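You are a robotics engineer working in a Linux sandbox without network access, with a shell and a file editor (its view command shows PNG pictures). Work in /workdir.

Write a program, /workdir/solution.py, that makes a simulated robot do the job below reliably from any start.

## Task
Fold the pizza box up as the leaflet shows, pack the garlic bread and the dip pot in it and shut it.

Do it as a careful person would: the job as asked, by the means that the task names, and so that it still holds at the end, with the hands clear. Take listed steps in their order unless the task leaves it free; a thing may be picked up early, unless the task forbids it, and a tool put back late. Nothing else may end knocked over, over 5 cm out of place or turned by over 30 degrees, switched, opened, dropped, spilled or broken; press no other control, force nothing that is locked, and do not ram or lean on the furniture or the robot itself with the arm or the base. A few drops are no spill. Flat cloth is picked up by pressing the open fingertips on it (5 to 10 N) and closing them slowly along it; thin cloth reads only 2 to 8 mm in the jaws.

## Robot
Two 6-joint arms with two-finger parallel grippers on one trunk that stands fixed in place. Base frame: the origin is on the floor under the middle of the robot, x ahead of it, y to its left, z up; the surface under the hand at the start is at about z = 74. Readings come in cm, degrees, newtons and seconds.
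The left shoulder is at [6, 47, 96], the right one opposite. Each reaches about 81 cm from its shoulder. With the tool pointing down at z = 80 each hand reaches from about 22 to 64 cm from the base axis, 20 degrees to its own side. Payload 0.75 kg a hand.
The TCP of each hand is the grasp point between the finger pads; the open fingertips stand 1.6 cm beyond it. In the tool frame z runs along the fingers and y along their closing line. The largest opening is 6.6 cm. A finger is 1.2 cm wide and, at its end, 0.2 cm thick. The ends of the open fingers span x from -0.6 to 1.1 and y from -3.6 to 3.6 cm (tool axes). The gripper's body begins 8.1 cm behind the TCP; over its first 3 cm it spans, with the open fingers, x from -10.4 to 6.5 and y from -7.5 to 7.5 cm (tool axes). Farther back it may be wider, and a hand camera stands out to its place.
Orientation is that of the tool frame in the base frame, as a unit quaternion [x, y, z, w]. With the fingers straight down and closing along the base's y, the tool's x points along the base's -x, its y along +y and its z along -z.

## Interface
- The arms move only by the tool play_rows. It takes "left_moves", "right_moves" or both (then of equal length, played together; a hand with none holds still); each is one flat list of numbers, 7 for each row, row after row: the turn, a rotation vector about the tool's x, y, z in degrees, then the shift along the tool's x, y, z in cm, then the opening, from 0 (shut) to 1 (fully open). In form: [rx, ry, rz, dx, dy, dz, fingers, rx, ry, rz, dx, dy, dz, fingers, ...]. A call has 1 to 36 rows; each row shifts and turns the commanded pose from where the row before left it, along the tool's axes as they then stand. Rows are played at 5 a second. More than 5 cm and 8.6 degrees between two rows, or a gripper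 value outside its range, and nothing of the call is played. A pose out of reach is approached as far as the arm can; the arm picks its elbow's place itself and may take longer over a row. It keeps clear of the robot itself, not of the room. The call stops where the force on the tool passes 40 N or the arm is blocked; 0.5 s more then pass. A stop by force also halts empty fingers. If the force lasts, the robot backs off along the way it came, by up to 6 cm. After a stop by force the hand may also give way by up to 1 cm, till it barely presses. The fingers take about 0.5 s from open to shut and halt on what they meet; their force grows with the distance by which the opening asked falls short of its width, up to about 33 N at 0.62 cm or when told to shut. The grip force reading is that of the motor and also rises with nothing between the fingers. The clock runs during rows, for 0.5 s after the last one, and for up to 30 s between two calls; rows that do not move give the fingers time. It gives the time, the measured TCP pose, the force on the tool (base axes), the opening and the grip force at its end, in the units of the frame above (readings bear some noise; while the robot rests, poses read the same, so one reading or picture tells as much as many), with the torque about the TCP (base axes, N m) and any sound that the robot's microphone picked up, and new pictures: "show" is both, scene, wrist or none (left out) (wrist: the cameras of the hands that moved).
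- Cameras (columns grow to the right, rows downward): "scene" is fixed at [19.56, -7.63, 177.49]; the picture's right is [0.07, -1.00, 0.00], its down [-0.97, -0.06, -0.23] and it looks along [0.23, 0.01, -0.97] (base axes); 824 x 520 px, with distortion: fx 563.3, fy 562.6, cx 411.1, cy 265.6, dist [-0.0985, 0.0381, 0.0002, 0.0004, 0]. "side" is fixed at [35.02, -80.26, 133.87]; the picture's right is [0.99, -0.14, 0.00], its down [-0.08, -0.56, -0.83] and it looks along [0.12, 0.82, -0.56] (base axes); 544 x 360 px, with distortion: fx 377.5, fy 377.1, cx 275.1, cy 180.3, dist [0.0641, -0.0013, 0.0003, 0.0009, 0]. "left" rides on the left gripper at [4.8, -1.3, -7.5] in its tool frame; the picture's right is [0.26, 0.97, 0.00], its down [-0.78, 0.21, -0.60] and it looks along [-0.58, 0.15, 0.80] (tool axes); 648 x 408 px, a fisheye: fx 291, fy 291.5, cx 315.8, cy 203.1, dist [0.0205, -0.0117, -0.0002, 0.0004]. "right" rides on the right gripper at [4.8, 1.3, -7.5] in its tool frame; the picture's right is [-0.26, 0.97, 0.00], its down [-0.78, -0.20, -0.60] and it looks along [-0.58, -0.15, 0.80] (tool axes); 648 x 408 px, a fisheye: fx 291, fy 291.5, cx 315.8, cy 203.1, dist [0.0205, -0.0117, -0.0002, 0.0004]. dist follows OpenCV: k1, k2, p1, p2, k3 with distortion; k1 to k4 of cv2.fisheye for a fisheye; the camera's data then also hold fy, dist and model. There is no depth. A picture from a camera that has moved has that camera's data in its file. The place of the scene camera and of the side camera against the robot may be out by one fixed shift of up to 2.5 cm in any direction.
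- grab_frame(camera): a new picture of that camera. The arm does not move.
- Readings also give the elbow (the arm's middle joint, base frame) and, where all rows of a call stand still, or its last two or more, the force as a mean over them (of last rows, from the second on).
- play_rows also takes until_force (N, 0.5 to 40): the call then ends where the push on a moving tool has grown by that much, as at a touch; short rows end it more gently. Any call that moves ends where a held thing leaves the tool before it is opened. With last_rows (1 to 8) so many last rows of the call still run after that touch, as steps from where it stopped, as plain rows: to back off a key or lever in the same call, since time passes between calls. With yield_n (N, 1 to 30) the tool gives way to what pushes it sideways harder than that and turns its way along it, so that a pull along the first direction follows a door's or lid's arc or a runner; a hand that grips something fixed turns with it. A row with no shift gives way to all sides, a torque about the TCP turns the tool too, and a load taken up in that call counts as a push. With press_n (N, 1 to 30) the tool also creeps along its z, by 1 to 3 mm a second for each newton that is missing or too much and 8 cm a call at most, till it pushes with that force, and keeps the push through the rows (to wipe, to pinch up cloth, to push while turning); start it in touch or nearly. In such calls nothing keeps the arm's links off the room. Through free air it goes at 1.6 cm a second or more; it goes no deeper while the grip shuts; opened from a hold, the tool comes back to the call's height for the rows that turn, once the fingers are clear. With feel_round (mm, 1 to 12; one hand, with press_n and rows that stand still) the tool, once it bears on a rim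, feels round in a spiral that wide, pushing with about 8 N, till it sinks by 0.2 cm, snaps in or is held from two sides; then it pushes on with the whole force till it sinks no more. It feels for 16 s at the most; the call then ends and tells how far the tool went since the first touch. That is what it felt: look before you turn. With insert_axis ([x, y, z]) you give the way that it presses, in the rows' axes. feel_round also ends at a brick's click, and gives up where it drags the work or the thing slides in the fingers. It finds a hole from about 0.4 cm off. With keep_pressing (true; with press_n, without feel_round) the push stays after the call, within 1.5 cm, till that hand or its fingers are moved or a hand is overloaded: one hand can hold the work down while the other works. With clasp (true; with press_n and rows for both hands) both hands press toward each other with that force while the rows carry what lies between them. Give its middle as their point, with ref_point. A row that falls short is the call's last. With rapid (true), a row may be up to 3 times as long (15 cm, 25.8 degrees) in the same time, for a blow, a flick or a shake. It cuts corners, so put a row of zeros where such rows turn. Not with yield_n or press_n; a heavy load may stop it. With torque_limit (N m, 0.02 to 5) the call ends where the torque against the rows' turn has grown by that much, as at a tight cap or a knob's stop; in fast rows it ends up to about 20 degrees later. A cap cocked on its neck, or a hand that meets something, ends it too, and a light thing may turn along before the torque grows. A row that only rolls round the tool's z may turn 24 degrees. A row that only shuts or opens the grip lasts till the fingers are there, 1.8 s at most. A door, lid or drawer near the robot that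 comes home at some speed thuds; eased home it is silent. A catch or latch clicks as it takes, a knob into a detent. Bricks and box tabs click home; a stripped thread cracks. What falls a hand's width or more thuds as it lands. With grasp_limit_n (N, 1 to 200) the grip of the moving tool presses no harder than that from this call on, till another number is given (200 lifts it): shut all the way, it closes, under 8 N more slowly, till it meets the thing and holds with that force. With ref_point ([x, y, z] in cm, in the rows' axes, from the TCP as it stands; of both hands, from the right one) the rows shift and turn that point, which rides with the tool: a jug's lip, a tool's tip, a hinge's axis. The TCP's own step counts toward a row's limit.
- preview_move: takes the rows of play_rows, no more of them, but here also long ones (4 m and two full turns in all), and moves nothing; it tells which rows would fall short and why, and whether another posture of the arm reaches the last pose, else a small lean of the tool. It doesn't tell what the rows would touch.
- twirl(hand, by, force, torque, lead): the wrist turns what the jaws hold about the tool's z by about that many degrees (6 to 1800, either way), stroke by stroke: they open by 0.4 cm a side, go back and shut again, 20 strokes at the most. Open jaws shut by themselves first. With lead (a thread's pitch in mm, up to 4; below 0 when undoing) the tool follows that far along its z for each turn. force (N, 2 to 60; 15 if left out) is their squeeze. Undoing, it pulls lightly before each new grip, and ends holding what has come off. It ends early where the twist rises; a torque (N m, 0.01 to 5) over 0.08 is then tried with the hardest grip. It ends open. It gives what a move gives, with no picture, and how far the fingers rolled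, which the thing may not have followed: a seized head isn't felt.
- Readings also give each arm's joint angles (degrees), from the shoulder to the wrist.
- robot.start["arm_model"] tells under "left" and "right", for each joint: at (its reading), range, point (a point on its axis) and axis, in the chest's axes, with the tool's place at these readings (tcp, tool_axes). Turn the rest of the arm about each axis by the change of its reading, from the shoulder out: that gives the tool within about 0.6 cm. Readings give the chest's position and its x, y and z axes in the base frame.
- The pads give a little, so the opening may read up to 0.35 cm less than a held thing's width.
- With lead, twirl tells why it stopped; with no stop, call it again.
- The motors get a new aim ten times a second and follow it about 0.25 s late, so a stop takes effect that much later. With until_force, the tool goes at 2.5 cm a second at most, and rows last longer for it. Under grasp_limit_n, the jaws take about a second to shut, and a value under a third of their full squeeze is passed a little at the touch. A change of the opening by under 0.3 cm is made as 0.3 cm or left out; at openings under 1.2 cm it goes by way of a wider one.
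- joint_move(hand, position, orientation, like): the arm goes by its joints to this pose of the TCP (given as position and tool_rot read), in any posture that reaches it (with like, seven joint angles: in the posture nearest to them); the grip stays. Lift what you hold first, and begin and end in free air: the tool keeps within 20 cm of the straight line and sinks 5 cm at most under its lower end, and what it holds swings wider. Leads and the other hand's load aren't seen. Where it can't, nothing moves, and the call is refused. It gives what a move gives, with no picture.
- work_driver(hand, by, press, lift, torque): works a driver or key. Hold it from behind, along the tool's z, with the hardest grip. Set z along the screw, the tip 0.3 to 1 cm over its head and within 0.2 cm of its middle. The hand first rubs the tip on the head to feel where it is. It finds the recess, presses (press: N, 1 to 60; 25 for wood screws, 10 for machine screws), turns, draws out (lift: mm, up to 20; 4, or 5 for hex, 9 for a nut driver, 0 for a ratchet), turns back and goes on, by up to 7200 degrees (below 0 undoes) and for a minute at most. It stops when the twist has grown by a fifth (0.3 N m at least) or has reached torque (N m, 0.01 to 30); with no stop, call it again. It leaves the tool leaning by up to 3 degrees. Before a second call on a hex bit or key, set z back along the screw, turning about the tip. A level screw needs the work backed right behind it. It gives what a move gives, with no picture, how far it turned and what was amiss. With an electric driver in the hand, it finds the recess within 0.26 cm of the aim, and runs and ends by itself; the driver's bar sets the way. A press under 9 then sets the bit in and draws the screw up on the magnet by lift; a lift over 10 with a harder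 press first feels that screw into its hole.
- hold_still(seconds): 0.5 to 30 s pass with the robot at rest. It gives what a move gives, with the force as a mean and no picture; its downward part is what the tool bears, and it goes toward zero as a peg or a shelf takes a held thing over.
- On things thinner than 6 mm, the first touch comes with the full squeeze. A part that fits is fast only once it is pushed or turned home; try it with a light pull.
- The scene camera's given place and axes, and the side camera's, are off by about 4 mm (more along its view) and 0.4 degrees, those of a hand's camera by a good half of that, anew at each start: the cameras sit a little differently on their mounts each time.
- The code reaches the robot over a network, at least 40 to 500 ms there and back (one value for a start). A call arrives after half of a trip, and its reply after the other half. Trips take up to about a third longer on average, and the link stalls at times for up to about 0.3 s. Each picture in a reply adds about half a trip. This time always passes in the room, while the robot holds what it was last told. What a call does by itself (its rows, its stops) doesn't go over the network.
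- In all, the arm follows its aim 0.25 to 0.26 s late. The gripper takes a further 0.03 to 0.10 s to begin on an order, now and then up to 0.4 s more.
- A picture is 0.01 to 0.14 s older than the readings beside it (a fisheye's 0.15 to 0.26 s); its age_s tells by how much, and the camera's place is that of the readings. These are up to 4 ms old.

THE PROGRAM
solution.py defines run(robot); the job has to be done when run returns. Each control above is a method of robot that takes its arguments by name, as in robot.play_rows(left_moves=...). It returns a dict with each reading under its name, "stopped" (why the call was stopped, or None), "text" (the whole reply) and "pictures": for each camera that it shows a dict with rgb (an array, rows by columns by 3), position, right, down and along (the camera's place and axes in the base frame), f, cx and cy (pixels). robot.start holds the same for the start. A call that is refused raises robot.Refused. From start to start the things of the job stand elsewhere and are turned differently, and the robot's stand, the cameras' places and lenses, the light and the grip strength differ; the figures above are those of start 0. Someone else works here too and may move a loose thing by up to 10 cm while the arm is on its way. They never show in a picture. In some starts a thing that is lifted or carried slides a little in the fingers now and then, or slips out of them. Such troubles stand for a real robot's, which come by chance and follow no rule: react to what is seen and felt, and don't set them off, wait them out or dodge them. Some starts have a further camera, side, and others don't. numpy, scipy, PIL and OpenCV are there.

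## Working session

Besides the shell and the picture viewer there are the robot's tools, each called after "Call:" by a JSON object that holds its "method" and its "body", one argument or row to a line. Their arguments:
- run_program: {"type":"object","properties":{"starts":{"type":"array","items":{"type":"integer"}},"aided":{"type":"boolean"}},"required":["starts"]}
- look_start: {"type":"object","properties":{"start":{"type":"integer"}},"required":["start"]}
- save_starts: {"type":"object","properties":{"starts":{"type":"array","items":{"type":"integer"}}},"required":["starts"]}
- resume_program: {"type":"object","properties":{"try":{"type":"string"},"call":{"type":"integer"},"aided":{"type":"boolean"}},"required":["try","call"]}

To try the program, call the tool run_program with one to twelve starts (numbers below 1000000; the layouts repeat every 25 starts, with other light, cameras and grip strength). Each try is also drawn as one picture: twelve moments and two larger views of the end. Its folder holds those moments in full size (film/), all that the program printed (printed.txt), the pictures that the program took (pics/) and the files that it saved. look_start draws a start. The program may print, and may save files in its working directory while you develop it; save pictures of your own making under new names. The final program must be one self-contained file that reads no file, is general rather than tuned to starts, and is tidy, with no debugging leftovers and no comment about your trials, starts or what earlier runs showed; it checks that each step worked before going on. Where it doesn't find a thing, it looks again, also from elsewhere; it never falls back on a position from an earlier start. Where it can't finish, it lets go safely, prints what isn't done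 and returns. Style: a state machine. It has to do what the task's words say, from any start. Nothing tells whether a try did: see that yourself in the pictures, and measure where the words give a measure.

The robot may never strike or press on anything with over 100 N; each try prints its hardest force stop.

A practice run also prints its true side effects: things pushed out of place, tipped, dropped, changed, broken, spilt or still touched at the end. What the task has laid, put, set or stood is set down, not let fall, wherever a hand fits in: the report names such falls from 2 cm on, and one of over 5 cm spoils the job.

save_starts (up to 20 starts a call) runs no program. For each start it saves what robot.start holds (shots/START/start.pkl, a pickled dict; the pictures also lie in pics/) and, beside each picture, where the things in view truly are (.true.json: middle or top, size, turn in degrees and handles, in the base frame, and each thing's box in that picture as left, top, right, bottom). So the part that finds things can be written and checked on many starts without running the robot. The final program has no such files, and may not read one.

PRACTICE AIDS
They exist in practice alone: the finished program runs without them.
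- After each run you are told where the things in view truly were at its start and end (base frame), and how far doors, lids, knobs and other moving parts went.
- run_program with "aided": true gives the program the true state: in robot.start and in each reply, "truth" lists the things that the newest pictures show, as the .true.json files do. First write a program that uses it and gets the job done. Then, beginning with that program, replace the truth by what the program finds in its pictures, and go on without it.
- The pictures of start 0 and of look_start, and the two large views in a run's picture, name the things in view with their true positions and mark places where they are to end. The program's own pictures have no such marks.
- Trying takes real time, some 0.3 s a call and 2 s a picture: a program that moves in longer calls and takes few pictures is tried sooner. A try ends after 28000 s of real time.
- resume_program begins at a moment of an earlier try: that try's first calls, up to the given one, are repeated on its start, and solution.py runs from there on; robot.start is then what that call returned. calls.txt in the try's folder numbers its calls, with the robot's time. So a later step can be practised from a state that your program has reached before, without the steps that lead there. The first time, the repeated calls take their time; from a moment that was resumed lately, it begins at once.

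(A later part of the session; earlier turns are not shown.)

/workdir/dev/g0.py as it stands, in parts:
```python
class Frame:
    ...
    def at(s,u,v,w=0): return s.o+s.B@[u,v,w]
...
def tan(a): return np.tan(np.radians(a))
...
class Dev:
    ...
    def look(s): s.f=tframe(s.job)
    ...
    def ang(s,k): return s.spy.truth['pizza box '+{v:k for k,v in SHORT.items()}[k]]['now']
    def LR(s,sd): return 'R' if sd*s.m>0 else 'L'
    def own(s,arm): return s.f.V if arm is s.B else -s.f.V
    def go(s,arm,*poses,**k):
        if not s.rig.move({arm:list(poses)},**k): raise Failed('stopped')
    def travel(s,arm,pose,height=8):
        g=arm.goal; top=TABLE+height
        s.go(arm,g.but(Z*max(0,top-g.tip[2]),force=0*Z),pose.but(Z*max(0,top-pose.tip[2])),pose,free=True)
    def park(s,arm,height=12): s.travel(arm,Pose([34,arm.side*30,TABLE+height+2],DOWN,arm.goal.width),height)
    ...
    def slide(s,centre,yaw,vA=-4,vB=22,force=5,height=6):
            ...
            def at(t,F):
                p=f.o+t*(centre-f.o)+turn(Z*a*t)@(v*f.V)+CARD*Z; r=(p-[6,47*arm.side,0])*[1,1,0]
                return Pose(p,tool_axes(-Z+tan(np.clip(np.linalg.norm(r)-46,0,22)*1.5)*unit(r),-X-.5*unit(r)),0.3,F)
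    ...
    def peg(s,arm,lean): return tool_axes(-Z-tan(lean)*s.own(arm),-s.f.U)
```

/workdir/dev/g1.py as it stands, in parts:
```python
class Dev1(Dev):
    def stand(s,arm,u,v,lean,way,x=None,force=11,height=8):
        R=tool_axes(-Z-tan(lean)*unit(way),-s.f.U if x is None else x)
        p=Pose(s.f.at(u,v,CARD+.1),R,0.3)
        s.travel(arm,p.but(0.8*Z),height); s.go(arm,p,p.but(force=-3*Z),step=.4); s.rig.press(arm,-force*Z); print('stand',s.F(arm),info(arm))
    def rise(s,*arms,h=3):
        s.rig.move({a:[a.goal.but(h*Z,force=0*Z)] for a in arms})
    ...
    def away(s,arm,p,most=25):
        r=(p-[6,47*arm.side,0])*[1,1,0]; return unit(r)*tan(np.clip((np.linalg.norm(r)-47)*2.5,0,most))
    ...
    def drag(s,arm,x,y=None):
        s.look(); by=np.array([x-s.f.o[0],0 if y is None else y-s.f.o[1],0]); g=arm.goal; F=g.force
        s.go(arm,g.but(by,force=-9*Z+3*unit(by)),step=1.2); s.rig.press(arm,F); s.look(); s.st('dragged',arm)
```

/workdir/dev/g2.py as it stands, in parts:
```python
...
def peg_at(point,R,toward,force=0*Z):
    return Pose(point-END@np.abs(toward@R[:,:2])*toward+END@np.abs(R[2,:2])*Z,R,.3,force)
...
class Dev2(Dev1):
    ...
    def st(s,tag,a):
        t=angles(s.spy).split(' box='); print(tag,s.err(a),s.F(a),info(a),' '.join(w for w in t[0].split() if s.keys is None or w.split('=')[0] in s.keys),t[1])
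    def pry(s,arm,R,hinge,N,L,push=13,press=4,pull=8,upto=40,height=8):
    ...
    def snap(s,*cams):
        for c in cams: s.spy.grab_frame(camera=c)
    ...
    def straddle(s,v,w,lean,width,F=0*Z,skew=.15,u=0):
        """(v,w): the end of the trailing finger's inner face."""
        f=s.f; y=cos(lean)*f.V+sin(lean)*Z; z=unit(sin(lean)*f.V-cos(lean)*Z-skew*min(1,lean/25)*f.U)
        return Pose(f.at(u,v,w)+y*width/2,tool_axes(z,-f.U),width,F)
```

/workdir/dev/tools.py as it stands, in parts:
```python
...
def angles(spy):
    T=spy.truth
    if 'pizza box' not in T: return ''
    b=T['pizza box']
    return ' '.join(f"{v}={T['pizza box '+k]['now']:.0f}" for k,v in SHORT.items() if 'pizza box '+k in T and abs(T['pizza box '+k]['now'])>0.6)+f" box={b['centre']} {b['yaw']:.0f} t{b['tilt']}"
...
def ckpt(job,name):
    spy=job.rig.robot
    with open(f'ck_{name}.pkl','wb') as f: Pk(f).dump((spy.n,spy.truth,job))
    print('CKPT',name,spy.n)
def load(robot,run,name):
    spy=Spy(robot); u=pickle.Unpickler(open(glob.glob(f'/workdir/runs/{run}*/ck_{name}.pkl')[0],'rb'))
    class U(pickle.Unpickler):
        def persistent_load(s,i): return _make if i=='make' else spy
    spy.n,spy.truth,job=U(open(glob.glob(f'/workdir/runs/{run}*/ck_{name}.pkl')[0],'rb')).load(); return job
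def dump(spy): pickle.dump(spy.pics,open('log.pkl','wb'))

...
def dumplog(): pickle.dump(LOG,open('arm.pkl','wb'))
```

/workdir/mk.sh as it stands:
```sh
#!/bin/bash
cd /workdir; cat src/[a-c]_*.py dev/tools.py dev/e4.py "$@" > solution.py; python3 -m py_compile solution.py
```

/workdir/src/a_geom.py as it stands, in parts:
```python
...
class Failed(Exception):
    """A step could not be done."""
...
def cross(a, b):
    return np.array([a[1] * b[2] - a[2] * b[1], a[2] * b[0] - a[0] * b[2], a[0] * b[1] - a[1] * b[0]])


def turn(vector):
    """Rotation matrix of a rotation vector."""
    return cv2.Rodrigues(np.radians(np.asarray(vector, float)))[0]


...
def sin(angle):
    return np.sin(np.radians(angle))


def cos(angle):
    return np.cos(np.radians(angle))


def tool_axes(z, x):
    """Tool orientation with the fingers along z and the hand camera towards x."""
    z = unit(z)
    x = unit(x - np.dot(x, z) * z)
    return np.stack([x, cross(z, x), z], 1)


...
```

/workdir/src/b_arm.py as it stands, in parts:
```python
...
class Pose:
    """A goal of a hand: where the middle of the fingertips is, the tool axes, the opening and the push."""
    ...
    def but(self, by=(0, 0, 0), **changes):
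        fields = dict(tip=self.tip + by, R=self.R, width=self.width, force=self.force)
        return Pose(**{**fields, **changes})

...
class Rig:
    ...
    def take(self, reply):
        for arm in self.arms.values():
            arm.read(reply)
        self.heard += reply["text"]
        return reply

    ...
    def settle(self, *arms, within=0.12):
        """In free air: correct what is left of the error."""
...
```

Call:
{"method": "resume_program", "body": {
  "try": "041_start1",
  "call": 60,
  "aided": true
}}

```text
start 1: the program ran to its end; ended at 250 s after 64 calls; force stops 0; side effects: pizza box is still touched; picture: runs/051_start1/film.png
truly, at the start (base frame, cm): pizza box middle [38.6, -1.4, 74.1], turned 7.0 degrees; garlic bread middle [56.6, 39.3, 75.2], turned 115.0 degrees; pizza box inside top [38.5, -1.2, 74.3], turned 7.0 degrees; dip pot middle [41.4, -38.5, 75.1], turned 73.0 degrees; pizza box back wall middle [37.0, 10.6, 74.1], turned to -0.0 degrees (shut 90.0, open 0.0); pizza box left back ear middle [25.5, 9.0, 74.1], turned to 0.0 degrees (shut 90.0, open 0.0); pizza box lid middle [35.5, 22.1, 74.1], turned to 0.0 degrees (shut 90.0, open 0.0); pizza box left lid wing middle [24.9, 21.1, 74.1], turned to 0.0 degrees (shut 90.0, open 0.0); pizza box right back ear middle [48.5, 12.1, 74.1], turned to 0.0 degrees (shut 90.0, open 0.0); pizza box left side middle [27.0, -2.9, 74.1], turned to 0.0 degrees (shut 90.0, open 0.0); pizza box left front ear middle [28.7, -15.1, 74.1], turned to -0.0 degrees (shut 90.0, open 0.0); pizza box right lid wing middle [46.0, 23.8, 74.1], turned to 0.0 degrees (shut 90.0, open 0.0); pizza box front wall middle [40.1, -13.4, 74.1], turned to -0.0 degrees (shut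 90.0, open 0.0); pizza box wall top middle [40.5, -16.2, 74.1], turned to -0.0 degrees (shut 90.0, open 0.0); pizza box inner wall middle [40.9, -18.9, 74.1], turned to 0.0 degrees (shut 90.0, open 0.0); pizza box right side middle [50.1, 0.1, 74.1], turned to 0.0 degrees (shut 90.0, open 0.0)
truly, at the end (base frame, cm): pizza box middle [35.1, 9.8, 74.1], turned -3.0 degrees; garlic bread middle [56.6, 39.3, 75.2], turned 115.0 degrees; pizza box inside top [35.1, 10.0, 74.3], turned -3.0 degrees; dip pot middle [41.4, -38.5, 75.1], turned 73.0 degrees; pizza box wall top middle [34.3, -3.4, 77.8], turned to 53.0 degrees (shut 90.0, open 0.0); pizza box inner wall middle [34.4, -3.1, 80.6], turned to -0.1 degrees (shut 90.0, open 0.0); pizza box front wall middle [34.4, -1.6, 75.8], turned to 42.6 degrees (shut 90.0, open 0.0); pizza box back wall middle [35.7, 22.0, 74.1], turned to 0.0 degrees (shut 90.0, open 0.0); pizza box right front ear middle [42.3, -1.3, 77.5], turned to 62.3 degrees (shut 90.0, open 0.0); pizza box right back ear middle [43.3, 19.1, 77.5], turned to 81.5 degrees (shut 90.0, open 0.0); pizza box left front ear middle [26.6, -0.4, 77.5], turned to 62.0 degrees (shut 90.0, open 0.0); pizza box right side middle [45.3, 9.3, 76.4], turned to 64.4 degrees (shut 90.0, open 0.0); pizza box left back ear middle [27.8, 20.1, 77.5], turned to 79.3 degrees (shut 90.0, open 0.0); pizza box left side middle [24.9, 10.4, 76.4], turned to 64.1 degrees (shut 90.0, open 0.0); pizza box lid middle [36.4, 33.5, 74.1], turned to -0.0 degrees (shut 90.0, open 0.0); pizza box right lid wing middle [47.0, 33.3, 74.2], turned to 0.0 degrees (shut 90.0, open 0.0)
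truly, parts that move: pizza box back wall turns from 90 (shut) to 0 (open) degrees: -0 at the start, -0 to -0 on the way, 0 at the end; pizza box left back ear turns from 90 (shut) to 0 (open) degrees: 0 at the start, -0.7 to 156.6 on the way, 79.3 at the end; pizza box lid turns from 90 (shut) to 0 (open) degrees: 0 at the start, 0 to 0 on the way, -0 at the end; pizza box left lid wing turns from 90 (shut) to 0 (open) degrees: 0 at the start, 0 to 0.1 on the way, 0.1 at the end; pizza box right back ear turns from 90 (shut) to 0 (open) degrees: 0 at the start, -6.1 to 153.7 on the way, 81.5 at the end; pizza box left side turns from 90 (shut) to 0 (open) degrees: 0 at the start, 0 to 78.7 on the way, 64.1 at the end; pizza box left front ear turns from 90 (shut) to 0 (open) degrees: -0 at the start, -0.7 to 110.5 on the way, 62 at the end; pizza box right lid wing turns from 90 (shut) to 0 (open) degrees: 0 at the start, 0 to 0 on the way, 0 at the end
stand F24 d48 p43
dragged [-0.1  -0.1  -0.15] F23 d52 p47 Ls=69 Rs=74 Lfe=-1 Rfe=-6 [36.0, 3.9, 74.1] -4 t0
ear30 [-0.07  0.03 -0.22] F23 d50 p61 Ls=69 Rs=79 Lfe=-1 Rfe=-6 [36.0, 3.9, 74.1] -4 t0
ear [ 0.01 -0.   -0.21] F24 d57 p76 Ls=69 Rs=64 Lfe=-1 Rfe=-6 [36.0, 3.9, 74.1] -4 t0
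ear30 [-0.15  0.05 -0.19] F14 d36 p35 Ls=79 Rs=62 Lfe=-1 Rfe=-6 [36.0, 3.9, 74.1] -4 t0
ear [-0.13 -0.01 -0.33] F8 d43 p43 Ls=66 Rs=62 Lfe=-1 Rfe=-6 [36.0, 3.9, 74.1] -4 t0
dragged [-0.   -0.15 -0.11] F25 d48 p42 Ls=66 Rs=62 Lfe=-1 Rfe=-6 [36.7, -1.8, 74.1] -5 t0
stand F21 d53 p53
CKPT back 84
ear30 [-0.02 -0.05 -0.11] F23 d50 p61 Ls=66 Rs=79 Lfe=-1 Rfe=31 [36.4, -2.1, 74.1] -5 t0
ear [-0.08 -0.1  -0.16] F23 d52 p66 Ls=66 Rs=77 Lfe=-1 Rfe=103 [36.4, -2.1, 74.1] -5 t0
ear30 [-0.17 -0.   -0.1 ] F17 d38 p39 Ls=77 Rs=71 Lfe=31 Rfe=51 [36.4, -2.1, 74.1] -5 t0
ear [ 0.01 -0.1  -0.18] F17 d44 p46 Ls=75 Rs=71 Lfe=103 Rfe=51 [36.4, -2.1, 74.1] -5 t0
dragged [ 0.03  0.09 -0.04] F20 d44 p43 Ls=66 Rs=71 Lfe=50 Rfe=50 [35.4, 8.8, 74.1] -3 t0
CKPT ears 96
stand F21 d51 p40
pry [-0.22  0.27 -0.09] F9 d41 p32 Ls=66 Rs=71 Lfe=50 Rfe=50 wt=5 iw=-1 [35.2, 9.1, 74.2] -3 t0
pry [-0.07  0.02 -0.32] F13 d41 p32 Ls=66 Rs=71 Lfe=50 Rfe=50 wt=35 iw=14 [35.3, 9.1, 74.2] -3 t0
stand F22 d42 p40
hook [0.25 0.05 0.27] F16 d46 p32 Ls=66 Rs=71 Lfe=86 Rfe=86 wt=135 iw=10 [35.1, 9.7, 74.1] -3 t0
free [-0.13  0.26  0.17] F18 d41 p29 Ls=66 Rs=70 Lfe=51 Rfe=51 fw=1 wt=68 iw=2 [35.1, 9.7, 74.1] -3 t0
pry [ 0.14  0.18 -0.16] F13 d44 p30 Ls=64 Rs=64 Lfe=58 Rfe=58 fw=38 wt=68 iw=1 [35.1, 9.8, 74.1] -3 t0
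rel [0.02 0.42 0.12] F18 d42 p30 Ls=64 Rs=64 Lfe=51 Rfe=51 fw=15 wt=68 iw=1 [35.1, 9.8, 74.1] -3 t0
60 [0.09 0.5  0.61] F23 d45 p30 Ls=63 Rs=63 Lfe=77 Rfe=77 fw=63 wt=58 [35.1, 9.8, 74.1] -3 t0
75 [0.09 0.47 0.6 ] F22 d46 p32 Ls=63 Rs=63 Lfe=91 Rfe=91 fw=77 wt=54 [35.1, 9.8, 74.1] -3 t0
90 [0.1  0.38 0.46] F22 d47 p34 Ls=64 Rs=64 Lfe=110 Rfe=110 fw=93 wt=46 [35.1, 9.8, 74.1] -3 t0
free [-0.15  0.35  0.01] F18 d43 p28 Ls=64 Rs=64 Lfe=62 Rfe=62 fw=43 wt=53 [35.1, 9.8, 74.1] -3 t0
CKPT hook 123
```

```bash
cd /workdir && cat > dev/x13.py <<'E'
def run(robot):
    job=load(robot,'051','hook'); d=Dev2(job); A,B=d.A,d.B; spy=d.spy; d.keys='Ls Rs Lfe Rfe fw wt iw'.split()
    try:
        d.look(); f=d.f; V=f.V; S=4.8
        def lead(a,e,r=4.3):
            L=np.array([-9.65-4.9*cos(a)+r*cos(e)-.25*sin(e),.15+4.9*sin(a)+r*sin(e)+.25*cos(e)])
            T=L-S*np.array([cos(35),sin(35)]); return d.straddle(*T,35,S,2*V)
        p=lead(43,84).but(-2.5*V,force=0*Z); d.go(A,A.goal.but(-4*V),p.but(-2*V),p,free=True); d.st('ready',A)
        d.go(A,lead(43,84),lead(55,65),lead(65,48),step=1); d.st('a65',A)
        d.go(A,lead(72,36),d.straddle(-10.7,4.3,35,S,3*V),step=1); d.st('a80',A)
        d.go(A,d.straddle(-9.8,4.2,35,S,6*V),step=.5); d.st('a90',A)
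        for lam in (25,15,5):
            d.go(A,d.straddle(-9.8,4.2,lam,S,6*V-2*Z),step=.5,swing=3); d.st(f'l{lam}',A)
        ckpt(job,'flat')
        for e in (20,35,50,65,80,90):
            L=np.array([-8.96+3.8*cos(e)+.15*sin(e),5.05-3.8*sin(e)+.15*cos(e)])
            d.go(A,d.straddle(-9.8,L[1],0,L[0]+9.8,(6-6*sin(e))*V-6*cos(e)*Z),step=.4); d.st(f'e{e} w{A.width}',A)
        ckpt(job,'down')
        d.go(A,A.goal.but(width=.3),A.goal.but(width=.3),A.goal.but(width=.3)); d.st(f'sq w{A.width}',A)
        d.go(A,A.goal.but(width=3),A.goal.but(width=3),A.goal.but(8*Z,width=3)); d.st('off',A); ckpt(job,'front'); d.snap('left')
    except Failed as e: print('FAILED',e)
    dumplog(); dump(spy)
E
./mk.sh dev/g0.py dev/g1.py dev/g2.py dev/x13.py
```

```text
(no output)
```

Call:
{"method": "resume_program", "body": {
  "try": "051_start1",
  "call": 123,
  "aided": true
}}

```text
start 1: the program ran to its end; ended at 270 s after 16 calls; force stops 0; side effects: pizza box is still touched; picture: runs/052_start1/film.png
truly, at the start (base frame, cm): pizza box middle [38.6, -1.4, 74.1], turned 7.0 degrees; garlic bread middle [56.6, 39.3, 75.2], turned 115.0 degrees; pizza box inside top [38.5, -1.2, 74.3], turned 7.0 degrees; dip pot middle [41.4, -38.5, 75.1], turned 73.0 degrees; pizza box back wall middle [37.0, 10.6, 74.1], turned to -0.0 degrees (shut 90.0, open 0.0); pizza box left back ear middle [25.5, 9.0, 74.1], turned to 0.0 degrees (shut 90.0, open 0.0); pizza box lid middle [35.5, 22.1, 74.1], turned to 0.0 degrees (shut 90.0, open 0.0); pizza box left lid wing middle [24.9, 21.1, 74.1], turned to 0.0 degrees (shut 90.0, open 0.0); pizza box right back ear middle [48.5, 12.1, 74.1], turned to 0.0 degrees (shut 90.0, open 0.0); pizza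 box left side middle [27.0, -2.9, 74.1], turned to 0.0 degrees (shut 90.0, open 0.0); pizza box left front ear middle [28.7, -15.1, 74.1], turned to -0.0 degrees (shut 90.0, open 0.0); pizza box right lid wing middle [46.0, 23.8, 74.1], turned to 0.0 degrees (shut 90.0, open 0.0); pizza box front wall middle [40.1, -13.4, 74.1], turned to -0.0 degrees (shut 90.0, open 0.0); pizza box wall top middle [40.5, -16.2, 74.1], turned to -0.0 degrees (shut 90.0, open 0.0); pizza box inner wall middle [40.9, -18.9, 74.1], turned to 0.0 degrees (shut 90.0, open 0.0); pizza box right side middle [50.1, 0.1, 74.1], turned to 0.0 degrees (shut 90.0, open 0.0)
truly, at the end (base frame, cm): pizza box middle [35.1, 9.9, 74.1], turned -3.0 degrees; garlic bread middle [56.6, 39.3, 75.2], turned 115.0 degrees; pizza box inside top [35.1, 10.0, 74.3], turned -3.0 degrees; dip pot middle [41.4, -38.5, 75.1], turned 73.0 degrees; pizza box inner wall middle [34.5, -0.7, 80.7], turned to 1.5 degrees (shut 90.0, open 0.0); pizza box wall top middle [34.4, -2.3, 78.5], turned to 69.1 degrees (shut 90.0, open 0.0); pizza box back wall middle [35.7, 22.0, 74.1], turned to 0.0 degrees (shut 90.0, open 0.0); pizza box front wall middle [34.5, -1.2, 76.2], turned to 56.4 degrees (shut 90.0, open 0.0); pizza box right back ear middle [42.8, 19.2, 77.2], turned to 81.5 degrees (shut 90.0, open 0.0); pizza box right front ear middle [41.5, -0.2, 77.3], turned to 82.7 degrees (shut 90.0, open 0.0); pizza box right side middle [44.9, 9.3, 76.5], turned to 74.5 degrees (shut 90.0, open 0.0); pizza box left back ear middle [28.2, 20.1, 77.4], turned to 79.3 degrees (shut 90.0, open 0.0); pizza box left front ear middle [27.3, 0.6, 77.4], turned to 83.9 degrees (shut 90.0, open 0.0); pizza box left side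 middle [25.1, 10.4, 76.5], turned to 70.1 degrees (shut 90.0, open 0.0); pizza box lid middle [36.4, 33.5, 74.1], turned to -0.0 degrees (shut 90.0, open 0.0); pizza box right lid wing middle [47.0, 33.3, 74.2], turned to 0.0 degrees (shut 90.0, open 0.0)
truly, parts that move: pizza box back wall turns from 90 (shut) to 0 (open) degrees: -0 at the start, -0 to -0 on the way, 0 at the end; pizza box left back ear turns from 90 (shut) to 0 (open) degrees: 0 at the start, -0.7 to 156.6 on the way, 79.3 at the end; pizza box lid turns from 90 (shut) to 0 (open) degrees: 0 at the start, 0 to 0 on the way, -0 at the end; pizza box left lid wing turns from 90 (shut) to 0 (open) degrees: 0 at the start, 0 to 0.1 on the way, 0.1 at the end; pizza box right back ear turns from 90 (shut) to 0 (open) degrees: 0 at the start, -6.1 to 153.7 on the way, 81.5 at the end; pizza box left side turns from 90 (shut) to 0 (open) degrees: 0 at the start, 0 to 85.5 on the way, 70.1 at the end; pizza box left front ear turns from 90 (shut) to 0 (open) degrees: -0 at the start, -0.7 to 144 on the way, 83.9 at the end; pizza box right lid wing turns from 90 (shut) to 0 (open) degrees: 0 at the start, 0 to 0 on the way, 0 at the end
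ready [ 0.05  0.05 -0.03] F16 d41 p40 Ls=64 Rs=64 Lfe=62 Rfe=62 fw=43 wt=53 [35.1, 9.8, 74.1] -3 t0
a65 [0.19 0.13 0.13] F19 d46 p40 Ls=64 Rs=64 Lfe=82 Rfe=82 fw=60 wt=73 iw=1 [35.1, 9.8, 74.1] -3 t0
a80 [0.24 0.25 0.44] F22 d48 p40 Ls=65 Rs=66 Lfe=107 Rfe=106 fw=81 wt=68 iw=1 [35.1, 9.8, 74.1] -3 t0
a90 [0.22 0.39 0.49] F24 d49 p41 Ls=67 Rs=68 Lfe=119 Rfe=118 fw=94 wt=57 iw=1 [35.1, 9.8, 74.1] -3 t0
l25 [0.28 0.69 0.58] F22 d51 p48 Ls=71 Rs=72 Lfe=129 Rfe=129 fw=98 wt=60 iw=2 [35.1, 9.8, 74.1] -3 t0
l15 [0.31 0.65 0.98] F27 d54 p56 Ls=74 Rs=74 Lfe=134 Rfe=133 fw=99 wt=60 iw=5 [35.1, 9.8, 74.1] -3 t0
l5 [0.32 0.7  1.7 ] F37 d56 p68 Ls=74 Rs=75 Lfe=136 Rfe=135 fw=99 wt=60 iw=7 [35.1, 9.9, 74.1] -3 t0
CKPT flat 130
e20 w4.6 [0.37 0.82 2.28] F40 d57 p74 Ls=75 Rs=76 Lfe=137 Rfe=136 fw=99 wt=60 iw=9 [35.1, 9.9, 74.1] -3 t0
e35 w4.04 [0.38 1.35 2.99] F28 d57 p74 Ls=76 Rs=76 Lfe=138 Rfe=137 fw=99 wt=60 iw=12 [35.1, 9.9, 74.1] -3 t0
e50 w3.44 [0.34 1.96 3.76] F30 d57 p71 Ls=76 Rs=77 Lfe=139 Rfe=138 fw=98 wt=64 iw=10 [35.1, 9.9, 74.1] -3 t0
e65 w2.8 [0.35 2.3  3.98] F34 d57 p69 Ls=80 Rs=81 Lfe=140 Rfe=138 fw=93 wt=76 iw=5 [35.1, 9.9, 74.1] -3 t0
e80 w1.6 [0.31 2.26 4.28] F32 d56 p68 Ls=82 Rs=83 Lfe=140 Rfe=139 fw=91 wt=84 [35.1, 9.9, 74.1] -3 t0
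e90 w0.84 [0.34 2.12 4.19] F27 d56 p68 Ls=83 Rs=84 Lfe=141 Rfe=139 fw=91 wt=86 iw=-1 [35.1, 9.9, 74.1] -3 t0
CKPT down 136
sq w0.2 [0.36 2.02 4.19] F20 d56 p68 Ls=86 Rs=86 Lfe=144 Rfe=142 fw=92 wt=86 iw=-1 [35.1, 9.9, 74.1] -3 t0
off [-0.01  0.14 -0.31] F9 d56 p77 Ls=70 Rs=75 Lfe=84 Rfe=83 fw=57 wt=70 iw=2 [35.1, 9.9, 74.1] -3 t0
CKPT front 138
```

```bash
cd /workdir
cat > dev/x14.py <<'E'
def run(robot):
    job=load(robot,'040','far'); d=Dev2(job); A,B=d.A,d.B; spy=d.spy
    try:
        d.look(); f=d.f; N=f.U; h=f.at(9.17,-5)
        d.stand(B,-3,6,25,f.V,force=12); d.look(); f=d.f; h=f.at(9.17,-3)
        R=tool_axes(-Z-tan(15)*N+tan(15)*f.V,-f.U)
        arc=lambda a,F=4.5:d.arc(R,h,N,4.87,a,F=F,deep=.7)
        d.travel(A,arc(70,0).but(1.5*N))
        for top,F,wait in ((140,8,15),(152,12,0),(162,16,0),(172,20,0)):
            d.go(A,*[arc(a) for a in np.arange(75,131,11)],*[arc(a,F) for a in np.linspace(135,top,4)],step=1); d.st(f'top{top}',A)
            if wait: d.rig.take(spy.hold_still(seconds=wait)); d.st('held',A)
            d.go(A,*[arc(a,0) for a in np.linspace(top-10,90,5)],arc(70,0).but(1.5*N),step=1.2); d.st('free',A)
    except Failed as e: print('FAILED',e,angles(spy))
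    dumplog(); dump(spy)
E
./mk.sh dev/g0.py dev/g1.py dev/g2.py dev/x14.py
```

```text
(no output)
```

Call:
{"method": "resume_program", "body": {
  "try": "040_start1",
  "call": 39,
  "aided": true
}}

```text
start 1: the program ran to its end; ended at 107 s after 12 calls; force stops 1, the hardest at 50 N; side effects: pizza box is still touched; pizza box right side is still touched; picture: runs/053_start1/film.png
truly, at the start (base frame, cm): pizza box middle [38.6, -1.4, 74.1], turned 7.0 degrees; garlic bread middle [56.6, 39.3, 75.2], turned 115.0 degrees; pizza box inside top [38.5, -1.2, 74.3], turned 7.0 degrees; dip pot middle [41.4, -38.5, 75.1], turned 73.0 degrees; pizza box back wall middle [37.0, 10.6, 74.1], turned to -0.0 degrees (shut 90.0, open 0.0); pizza box left back ear middle [25.5, 9.0, 74.1], turned to 0.0 degrees (shut 90.0, open 0.0); pizza box lid middle [35.5, 22.1, 74.1], turned to 0.0 degrees (shut 90.0, open 0.0); pizza box left lid wing middle [24.9, 21.1, 74.1], turned to 0.0 degrees (shut 90.0, open 0.0); pizza box right back ear middle [48.5, 12.1, 74.1], turned to 0.0 degrees (shut 90.0, open 0.0); pizza box left side middle [27.0, -2.9, 74.1], turned to 0.0 degrees (shut 90.0, open 0.0); pizza box left front ear middle [28.7, -15.1, 74.1], turned to -0.0 degrees (shut 90.0, open 0.0); pizza box right lid wing middle [46.0, 23.8, 74.1], turned to 0.0 degrees (shut 90.0, open 0.0); pizza box front wall middle [40.1, -13.4, 74.1], turned to -0.0 degrees (shut 90.0, open 0.0); pizza box wall top middle [40.5, -16.2, 74.1], turned to -0.0 degrees (shut 90.0, open 0.0); pizza box inner wall middle [40.9, -18.9, 74.1], turned to 0.0 degrees (shut 90.0, open 0.0); pizza box right side middle [50.1, 0.1, 74.1], turned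 to 0.0 degrees (shut 90.0, open 0.0)
truly, at the end (base frame, cm): pizza box middle [39.0, -7.3, 74.1], turned -18.0 degrees; garlic bread middle [56.6, 39.3, 75.2], turned 115.0 degrees; pizza box inside top [39.1, -7.2, 74.3], turned -18.0 degrees; dip pot middle [41.4, -38.5, 75.1], turned 73.0 degrees; pizza box right side middle [45.5, -9.5, 75.0], turned to 159.8 degrees (shut 90.0, open 0.0); pizza box back wall middle [42.8, 4.2, 74.2], turned to 0.0 degrees (shut 90.0, open 0.0); pizza box right front ear middle [43.4, -19.2, 77.7], turned to -77.0 degrees (shut 90.0, open 0.0); pizza box left back ear middle [31.8, 7.8, 74.2], turned to 0.0 degrees (shut 90.0, open 0.0); pizza box right back ear middle [49.5, -0.3, 77.5], turned to -77.0 degrees (shut 90.0, open 0.0); pizza box front wall middle [35.2, -18.8, 74.2], turned to 0.0 degrees (shut 90.0, open 0.0); pizza box left side middle [28.0, -3.7, 74.2], turned to 0.0 degrees (shut 90.0, open 0.0); pizza box wall top middle [34.4, -21.5, 74.2], turned to -0.0 degrees (shut 90.0, open 0.0); pizza box inner wall middle [33.5, -24.1, 74.2], turned to -0.0 degrees (shut 90.0, open 0.0); pizza box lid middle [46.4, 15.2, 74.2], turned to -0.0 degrees (shut 90.0, open 0.0); pizza box left lid wing middle [36.5, 18.8, 74.2], turned to 0.1 degrees (shut 90.0, open 0.0); pizza box left front ear middle [24.2, -15.3, 74.2], turned to 0.0 degrees (shut 90.0, open 0.0)
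truly, parts that move: pizza box back wall turns from 90 (shut) to 0 (open) degrees: -0 at the start, -0 to -0 on the way, 0 at the end; pizza box left back ear turns from 90 (shut) to 0 (open) degrees: 0 at the start, 0 to 0 on the way, 0 at the end; pizza box lid turns from 90 (shut) to 0 (open) degrees: 0 at the start, 0 to 0 on the way, -0 at the end; pizza box left lid wing turns from 90 (shut) to 0 (open) degrees: 0 at the start, 0 to 0.1 on the way, 0.1 at the end; pizza box right back ear turns from 90 (shut) to 0 (open) degrees: 0 at the start, -78.9 to 0 on the way, -77 at the end; pizza box left side turns from 90 (shut) to 0 (open) degrees: 0 at the start, 0 to 0 on the way, 0 at the end; pizza box left front ear turns from 90 (shut) to 0 (open) degrees: -0 at the start, -0 to -0 on the way, 0 at the end; pizza box right lid wing turns from 90 (shut) to 0 (open) degrees: 0 at the start, 0 to 0 on the way, 0 at the end
stand F18 d53 p50
top140 [-0.38 -0.06 -0.31] F17 d51 p59 Rs=142 Rfe=-16 Rbe=-16 [39.0, -7.3, 74.1] -18 t0
held [-0.67 -0.11 -0.7 ] F12 d51 p59 Rs=147 Rfe=-31 Rbe=-31 [39.0, -7.3, 74.1] -18 t0
free [-0.15 -0.19 -0.34] F26 d55 p69 Rs=88 Rfe=-14 Rbe=-14 [39.0, -7.3, 74.1] -18 t0
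top152 [-0.41  0.04 -0.16] F24 d51 p58 Rs=152 Rfe=-43 Rbe=-43 [39.0, -7.3, 74.1] -18 t0
free [-0.22 -0.11 -0.25] F26 d55 p69 Rs=89 Rfe=-28 Rbe=-28 [39.0, -7.3, 74.1] -18 t0
top162 [-0.45 -0.02 -0.26] F29 d50 p57 Rs=162 Rfe=-79 Rbe=-79 [39.0, -7.3, 74.1] -18 t0
free [-0.11 -0.09 -0.33] F26 d55 p69 Rs=92 Rfe=-38 Rbe=-38 [39.0, -7.3, 74.1] -18 t0
   TEXT 51 stops so far: 1, the hardest at 50 N
   TEXT 51 stopped in row 12 (right hand): the force on the tool passed its limit at 50 N (the readings are from after the stop); the commanded pose is now the measured one
stopped: stopped in row 12 (right hand): the force on the tool passed its limit at 50 N (the readings are from after the stop); the commanded pose is now the measured one
FAILED stopped Rs=160 Rfe=-77 Rbe=-77 box=[39.0, -7.3, 74.1] -18 t0
```

```bash
cd /workdir
cat > dev/x14.py <<'E'
def run(robot):
    job=load(robot,'040','far'); d=Dev2(job); A,B=d.A,d.B; spy=d.spy; d.keys=['Rs','Rfe']
    try:
        d.look(); f=d.f; N=f.U; h=f.at(9.17,-5)
        d.stand(B,-3,6,25,f.V,force=12); d.look(); f=d.f; h=f.at(9.17,-3)
        R=tool_axes(-Z-tan(15)*N+tan(15)*f.V,-f.U)
        arc=lambda a,F=4.5:d.arc(R,h,N,4.87,a,F=F,deep=.7)
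        d.travel(A,arc(70,0).but(1.5*N))
        for top,wait in ((125,0),(125,5),(125,15),(125,30),(125,60),(100,60)):
            d.go(A,*[arc(a,2.5) for a in np.linspace(75,top,6)],step=1); t0=spy.time; a0=d.ang('Rs')
            for k in range(2): 
                if wait: d.rig.take(spy.hold_still(seconds=wait/2))
            a1=d.ang('Rs'); t1=spy.time
            d.go(A,*[arc(a,0) for a in np.linspace(top-10,90,5)],arc(70,0).but(1.5*N),step=1.2); print(a0,a1,'held %.1f'%(t1-t0),'->',d.ang('Rs'))
        for k in range(3): d.rig.take(spy.hold_still(seconds=30)); print('rest',d.ang('Rs'))
    except Failed as e: print('FAILED',e,angles(spy))
    dumplog(); dump(spy)
E
./mk.sh dev/g0.py dev/g1.py dev/g2.py dev/x14.py
```

```text
(no output)
```

Call:
{"method": "resume_program", "body": {
  "try": "040_start1",
  "call": 39,
  "aided": true
}}

```text
start 1: the program ran to its end; ended at 365 s after 29 calls; force stops 0; side effects: pizza box is still touched; picture: runs/054_start1/film.png
truly, at the start (base frame, cm): pizza box middle [38.6, -1.4, 74.1], turned 7.0 degrees; garlic bread middle [56.6, 39.3, 75.2], turned 115.0 degrees; pizza box inside top [38.5, -1.2, 74.3], turned 7.0 degrees; dip pot middle [41.4, -38.5, 75.1], turned 73.0 degrees; pizza box back wall middle [37.0, 10.6, 74.1], turned to -0.0 degrees (shut 90.0, open 0.0); pizza box left back ear middle [25.5, 9.0, 74.1], turned to 0.0 degrees (shut 90.0, open 0.0); pizza box lid middle [35.5, 22.1, 74.1], turned to 0.0 degrees (shut 90.0, open 0.0); pizza box left lid wing middle [24.9, 21.1, 74.1], turned to 0.0 degrees (shut 90.0, open 0.0); pizza box right back ear middle [48.5, 12.1, 74.1], turned to 0.0 degrees (shut 90.0, open 0.0); pizza box left side middle [27.0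, -2.9, 74.1], turned to 0.0 degrees (shut 90.0, open 0.0); pizza box left front ear middle [28.7, -15.1, 74.1], turned to -0.0 degrees (shut 90.0, open 0.0); pizza box right lid wing middle [46.0, 23.8, 74.1], turned to 0.0 degrees (shut 90.0, open 0.0); pizza box front wall middle [40.1, -13.4, 74.1], turned to -0.0 degrees (shut 90.0, open 0.0); pizza box wall top middle [40.5, -16.2, 74.1], turned to -0.0 degrees (shut 90.0, open 0.0); pizza box inner wall middle [40.9, -18.9, 74.1], turned to 0.0 degrees (shut 90.0, open 0.0); pizza box right side middle [50.1, 0.1, 74.1], turned to 0.0 degrees (shut 90.0, open 0.0)
truly, at the end (base frame, cm): pizza box middle [39.0, -7.3, 74.1], turned -18.0 degrees; garlic bread middle [56.6, 39.3, 75.2], turned 115.0 degrees; pizza box inside top [39.1, -7.2, 74.3], turned -18.0 degrees; dip pot middle [41.4, -38.5, 75.1], turned 73.0 degrees; pizza box right side middle [49.0, -10.7, 76.2], turned to 57.3 degrees (shut 90.0, open 0.0); pizza box back wall middle [42.9, 4.2, 74.1], turned to 0.0 degrees (shut 90.0, open 0.0); pizza box right front ear middle [45.3, -22.3, 76.1], turned to -4.4 degrees (shut 90.0, open 0.0); pizza box left back ear middle [31.9, 7.8, 74.2], turned to 0.0 degrees (shut 90.0, open 0.0); pizza box left side middle [28.0, -3.7, 74.2], turned to 0.0 degrees (shut 90.0, open 0.0); pizza box right back ear middle [53.0, 0.7, 76.1], turned to -4.7 degrees (shut 90.0, open 0.0); pizza box front wall middle [35.2, -18.8, 74.2], turned to 0.0 degrees (shut 90.0, open 0.0); pizza box lid middle [46.6, 15.2, 74.1], turned to -0.0 degrees (shut 90.0, open 0.0); pizza box wall top middle [34.3, -21.5, 74.2], turned to -0.0 degrees (shut 90.0, open 0.0); pizza box left lid wing middle [36.6, 18.8, 74.2],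 turned to 0.1 degrees (shut 90.0, open 0.0); pizza box inner wall middle [33.4, -24.1, 74.2], turned to -0.0 degrees (shut 90.0, open 0.0); pizza box left front ear middle [24.2, -15.3, 74.2], turned to 0.0 degrees (shut 90.0, open 0.0)
truly, parts that move: pizza box back wall turns from 90 (shut) to 0 (open) degrees: -0 at the start, -0 to -0 on the way, 0 at the end; pizza box left back ear turns from 90 (shut) to 0 (open) degrees: 0 at the start, 0 to 0 on the way, 0 at the end; pizza box lid turns from 90 (shut) to 0 (open) degrees: 0 at the start, 0 to 0 on the way, -0 at the end; pizza box left lid wing turns from 90 (shut) to 0 (open) degrees: 0 at the start, 0 to 0.1 on the way, 0.1 at the end; pizza box right back ear turns from 90 (shut) to 0 (open) degrees: 0 at the start, -6.2 to 0 on the way, -4.7 at the end; pizza box left side turns from 90 (shut) to 0 (open) degrees: 0 at the start, 0 to 0 on the way, 0 at the end; pizza box left front ear turns from 90 (shut) to 0 (open) degrees: -0 at the start, -0 to -0 on the way, 0 at the end; pizza box right lid wing turns from 90 (shut) to 0 (open) degrees: 0 at the start, 0 to 0 on the way, 0 at the end
stand F17 d53 p49
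122.9 122.9 held 0.0 -> 74.1
121.5 121.7 held 6.1 -> 74.1
120.9 121.0 held 16.2 -> 74.1
122.1 121.5 held 31.2 -> 74.1
120.8 117.7 held 61.2 -> 57.2
99.5 92.7 held 61.1 -> 50.0
rest 57.3
rest 57.3
rest 57.3
```

```bash
cd /workdir && cat > dev/x15.py <<'E'
def run(robot):
    job=load(robot,'050','up'); d=Dev2(job); A,B=d.A,d.B; spy=d.spy
    try:
        d.look(); f=d.f; V=f.V; R=tool_axes(-Z+tan(26)*V,-f.U); h=f.at(0,-9.65); L=4.9
        for top,wait in ((90,2),(90,4),(90,8),(90,16),(90,30),(90,60),(98,0),(98,30)):
            if wait!=2: d.go(A,*[d.arc(R,h,-V,L,a) for a in np.linspace(40,top,7)],step=1)
            t0=spy.time; a0=d.ang('fw')
            for k in range(1+wait//60): 
                if wait: d.rig.take(spy.hold_still(seconds=min(wait,30)))
            a1=d.ang('fw'); t1=spy.time
            d.go(A,*[d.arc(R,h,-V,L,a,F=0) for a in (80,70,60,50,40)],step=1.2); print(a0,a1,'held %.1f'%(t1-t0),'->',d.ang('fw'))
        for k in range(2): d.rig.take(spy.hold_still(seconds=30)); print('rest',d.ang('fw'))
    except Failed as e: print('FAILED',e,angles(spy))
    dumplog(); dump(spy)
E
./mk.sh dev/g0.py dev/g1.py dev/g2.py dev/x15.py
```

```text
(no output)
```

Call:
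{"method": "resume_program", "body": {
  "try": "050_start1",
  "call": 135,
  "aided": true
}}

```text
start 1: the program ran to its end; ended at 511 s after 25 calls; force stops 0; side effects: pizza box is still touched; picture: runs/055_start1/film.png
truly, at the start (base frame, cm): pizza box middle [38.6, -1.4, 74.1], turned 7.0 degrees; garlic bread middle [56.6, 39.3, 75.2], turned 115.0 degrees; pizza box inside top [38.5, -1.2, 74.3], turned 7.0 degrees; dip pot middle [41.4, -38.5, 75.1], turned 73.0 degrees; pizza box back wall middle [37.0, 10.6, 74.1], turned to -0.0 degrees (shut 90.0, open 0.0); pizza box left back ear middle [25.5, 9.0, 74.1], turned to 0.0 degrees (shut 90.0, open 0.0); pizza box lid middle [35.5, 22.1, 74.1], turned to 0.0 degrees (shut 90.0, open 0.0); pizza box left lid wing middle [24.9, 21.1, 74.1], turned to 0.0 degrees (shut 90.0, open 0.0); pizza box right back ear middle [48.5, 12.1, 74.1], turned to 0.0 degrees (shut 90.0, open 0.0); pizza box left side middle [27.0, -2.9, 74.1], turned to 0.0 degrees (shut 90.0, open 0.0); pizza box left front ear middle [28.7, -15.1, 74.1], turned to -0.0 degrees (shut 90.0, open 0.0); pizza box right lid wing middle [46.0, 23.8, 74.1], turned to 0.0 degrees (shut 90.0, open 0.0); pizza box front wall middle [40.1, -13.4, 74.1], turned to -0.0 degrees (shut 90.0, open 0.0); pizza box wall top middle [40.5, -16.2, 74.1], turned to -0.0 degrees (shut 90.0, open 0.0); pizza box inner wall middle [40.9, -18.9, 74.1], turned to 0.0 degrees (shut 90.0, open 0.0); pizza box right side middle [50.1, 0.1, 74.1], turned to 0.0 degrees (shut 90.0, open 0.0)
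truly, at the end (base frame, cm): pizza box middle [34.9, 7.9, 74.1], turned -7.0 degrees; garlic bread middle [56.6, 39.3, 75.2], turned 115.0 degrees; pizza box inside top [34.9, 8.1, 74.3], turned -7.0 degrees; dip pot middle [41.4, -38.5, 75.1], turned 73.0 degrees; pizza box wall top middle [33.3, -4.1, 78.6], turned to 64.0 degrees (shut 90.0, open 0.0); pizza box front wall middle [33.5, -3.0, 76.2], turned to 56.8 degrees (shut 90.0, open 0.0); pizza box inner wall middle [33.5, -2.7, 80.9], turned to 1.5 degrees (shut 90.0, open 0.0); pizza box back wall middle [36.4, 19.9, 74.1], turned to 0.0 degrees (shut 90.0, open 0.0); pizza box right front ear middle [40.8, -2.8, 77.4], turned to 79.5 degrees (shut 90.0, open 0.0); pizza box left front ear middle [26.4, -0.9, 77.4], turned to 79.3 degrees (shut 90.0, open 0.0); pizza box left back ear middle [28.8, 18.7, 77.4], turned to 78.0 degrees (shut 90.0, open 0.0); pizza box right side middle [44.7, 6.6, 76.5], turned to 71.4 degrees (shut 90.0, open 0.0); pizza box left side middle [25.0, 9.2, 76.5], turned to 70.0 degrees (shut 90.0, open 0.0); pizza box lid middle [37.9, 31.4, 74.1], turned to -0.0 degrees (shut 90.0, open 0.0); pizza box right lid wing middle [48.5, 30.4, 74.2], turned to 0.0 degrees (shut 90.0, open 0.0); pizza box left lid wing middle [27.4, 33.1, 74.2], turned to 0.1 degrees (shut 90.0, open 0.0)
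truly, parts that move: pizza box back wall turns from 90 (shut) to 0 (open) degrees: -0 at the start, -0 to -0 on the way, 0 at the end; pizza box left back ear turns from 90 (shut) to 0 (open) degrees: 0 at the start, 0 to 78.1 on the way, 78 at the end; pizza box lid turns from 90 (shut) to 0 (open) degrees: 0 at the start, 0 to 0 on the way, -0 at the end; pizza box left lid wing turns from 90 (shut) to 0 (open) degrees: 0 at the start, 0 to 0.1 on the way, 0.1 at the end; pizza box right back ear turns from 90 (shut) to 0 (open) degrees: 0 at the start, 0 to 81.1 on the way, 81 at the end; pizza box left side turns from 90 (shut) to 0 (open) degrees: 0 at the start, 0 to 71.5 on the way, 70 at the end; pizza box left front ear turns from 90 (shut) to 0 (open) degrees: -0 at the start, -0 to 123.5 on the way, 79.3 at the end; pizza box right lid wing turns from 90 (shut) to 0 (open) degrees: 0 at the start, 0 to 0 on the way, 0 at the end
90.1 91.1 held 270.5 -> 48.2
89.8 91.8 held 4.6 -> 51.9
88.8 91.1 held 8.6 -> 52.0
89.9 93.0 held 16.6 -> 53.5
90.5 93.8 held 30.5 -> 54.2
89.8 93.0 held 61.1 -> 54.2
95.2 95.2 held 0.0 -> 54.5
95.4 98.0 held 30.6 -> 56.8
rest 56.8
rest 56.8
```

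```bash
cd /workdir
cat > dev/g3.py <<'E'
class Dev3(Dev2):
    def dwell(s,t=6): s.rig.take(s.spy.hold_still(seconds=t))
    def side(s,sd,top=147):
        P_,H_=(s.B,s.A) if sd<0 else (s.A,s.B); s.look(); N=sd*s.f.U; sv=-sd; vh=1.5 if sd<0 else 3.5; hd=58 if sd<0 else 40
        s.stand(H_,sd*1,vh,27,s.own(H_)*cos(hd)-N*sin(hd),force=18); key=s.LR(sd)+'s'
        for it in range(5):
            s.look(); s.pry(P_,s.peg(P_,25),s.f.at(sd*9.17,vh+sv),sd*s.f.U,4.87,push=14,height=8 if it==0 else 2)
            if s.ang(key)>5: break
        else: raise Failed('no lift')
        s.look(); N=sd*s.f.U; h=s.f.at(sd*9.17,7*sv); R=turn(cross(Z,N)*(0 if sd<0 else 15))@s.peg(P_,27)
        arc=lambda a,F=4.5:s.arc(R,h,N,4.87,a,F=F,deep=1.2 if a<=90 else 1.2-.5*min(1,(a-90)/40))
        s.travel(P_,peg_at(h+6.4*N+.2*Z,R,-N),5); s.rig.settle(P_,within=.2)
        s.go(P_,*[arc(a) for a in np.r_[15:91:7.5,98:135:9]],*[arc(a,F) for a,F in zip(np.linspace(138,top,3),(6,8,10))],step=1); s.st('top',P_); s.dwell(); s.st('dwelt',P_)
        s.go(P_,*[arc(a,0) for a in np.linspace(top-10,95,4)],arc(90,0).but(2.5*N+.5*Z),step=1.2); s.st('free',P_)
        s.rise(P_,H_,h=7); s.park(P_); s.park(H_)
    def ear(s,arm,sd,e,upto=150,r=4.2,w=2.6,g=86,touch=False):
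        s.look(); f=s.f; N=sd*f.U; E=e*f.V
        def arc(a,width=.9,F=1.5):
            g_=g-10*np.clip((a-100)/50,0,1); up=sin(g_)*Z+cos(g_)*N; out=sin(g_)*N-cos(g_)*Z
            d=cos(a)*E-sin(a)*out; t=-sin(a)*E-cos(a)*out; p=f.at(sd*9.17,e*9.32,.15)+w*up+r*d
            return Pose(p+.3*t*np.clip(a/20,0,1),tool_axes(-up+d*(d@s.away(arm,p)),sd*d),width,F*t)
        s.travel(arm,arc(-15,4.5,0),7.5)
        s.go(arm,arc(-15,2,0),arc(-15,.9,0),arc(-15,.9,0),*[arc(a) for a in np.linspace(-10,upto,15)],step=1.3); s.dwell(5); s.st('ear',arm)
        s.go(arm,arc(upto-3,1.3,0),*[arc(a,w_,F=0) for a,w_ in zip(np.linspace(upto-15,88,5),(1.4,1.6,1.8,2,2))],arc(88,2,0).but(5*Z),step=2)
        if touch: s.touch(arm,sd,e*5)
    def touch(s,arm,sd,v):
        f=s.f; N=sd*f.U; h=f.at(sd*9.17,v); R=tool_axes(-Z-tan(12)*N*(sd<0)*.5+s.away(arm,h+3*N),-f.U)
        P=lambda r,F=0*Z:peg_at(h+r*N+3.3*Z,R,-N,F)
        s.travel(arm,P(3),7); s.go(arm,P(1.2),P(.1,-2*N),P(.1,-2*N),step=.6); s.st('touch',arm); s.go(arm,P(2),P(2).but(4*Z))
    def hook(s,upto=150):
        A,B=s.A,s.B; s.look(); f=s.f
        s.stand(B,0,-12.6,35,f.V+.2*f.U,force=17,height=8); s.look(); f=s.f; V=f.V
        R=tool_axes(-Z+tan(22)*V,-f.U)
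        for i in range(4):
            s.pry(A,R,f.at(0,-14.55),-V,5.42,upto=48,push=14,height=8 if i==0 else 2); s.look(); f=s.f
            if s.ang('wt')+s.ang('iw')>5: break
        s.rise(B,h=8); s.stand(B,0,4,27,f.V+.3*f.U,force=17); s.look(); f=s.f
        R=tool_axes(-Z+tan(25)*V,-f.U); h=f.at(0,-14.55); L=5.42
        s.travel(A,peg_at(h-(L+1.5)*V+.2*Z,R,V),2)
        s.go(A,*[s.arc(R,h,-V,L,a) for a in np.r_[15:91:7.5,np.linspace(98,upto,7)]],step=1); s.dwell(); s.st('hook',A)
        s.go(A,*[s.arc(R,h,-V,L,a,F=0) for a in np.linspace(upto-10,65,6)],step=1.2); s.st('free',A)
        R=tool_axes(-Z+tan(26)*V,-f.U)
        for i in range(4):
            s.look(); h=s.f.at(0,-9.65); s.pry(A,R,h,-V,5.05,height=2); s.st('rel',A)
            if s.ang('fw')>7: break
E
cat > dev/x16.py <<'E'
def run(robot):
    job=load(robot,'039','station'); d=Dev3(job); A,B=d.A,d.B; spy=d.spy; d.keys='Ls Rs Lfe Rfe Lbe Rbe'.split()
    try:
        d.side(1); d.side(-1); ckpt(job,'sides')
        d.slide([37,-3],-3,vA=-13,vB=28,force=8,height=8); d.park(B); d.look(); f=d.f
        d.stand(A,2,-3,22,-f.V+.3*f.U,force=16); d.drag(A,35.5,4); ckpt(job,'s2')
        d.ear(B,1,1); d.ear(B,-1,1); d.park(B); d.drag(A,37,-3); d.rise(A,h=6); d.park(A); d.look(); f=d.f
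        d.stand(B,2,3,22,f.V+.3*f.U,force=16); ckpt(job,'back'); d.ear(A,1,-1,touch=True); d.ear(A,-1,-1,touch=True); d.park(A); d.drag(B,35.5,8.5)
        d.rise(B,h=8); ckpt(job,'ears'); d.keys='Ls Rs Lfe Rfe fw wt iw'.split()
        d.hook(162); ckpt(job,'hook'); d.snap('left')
    except Failed as e: print('FAILED',e)
    dumplog(); dump(spy)
E
./mk.sh dev/g0.py dev/g1.py dev/g2.py dev/g3.py dev/x16.py
```

```text
(no output)
```

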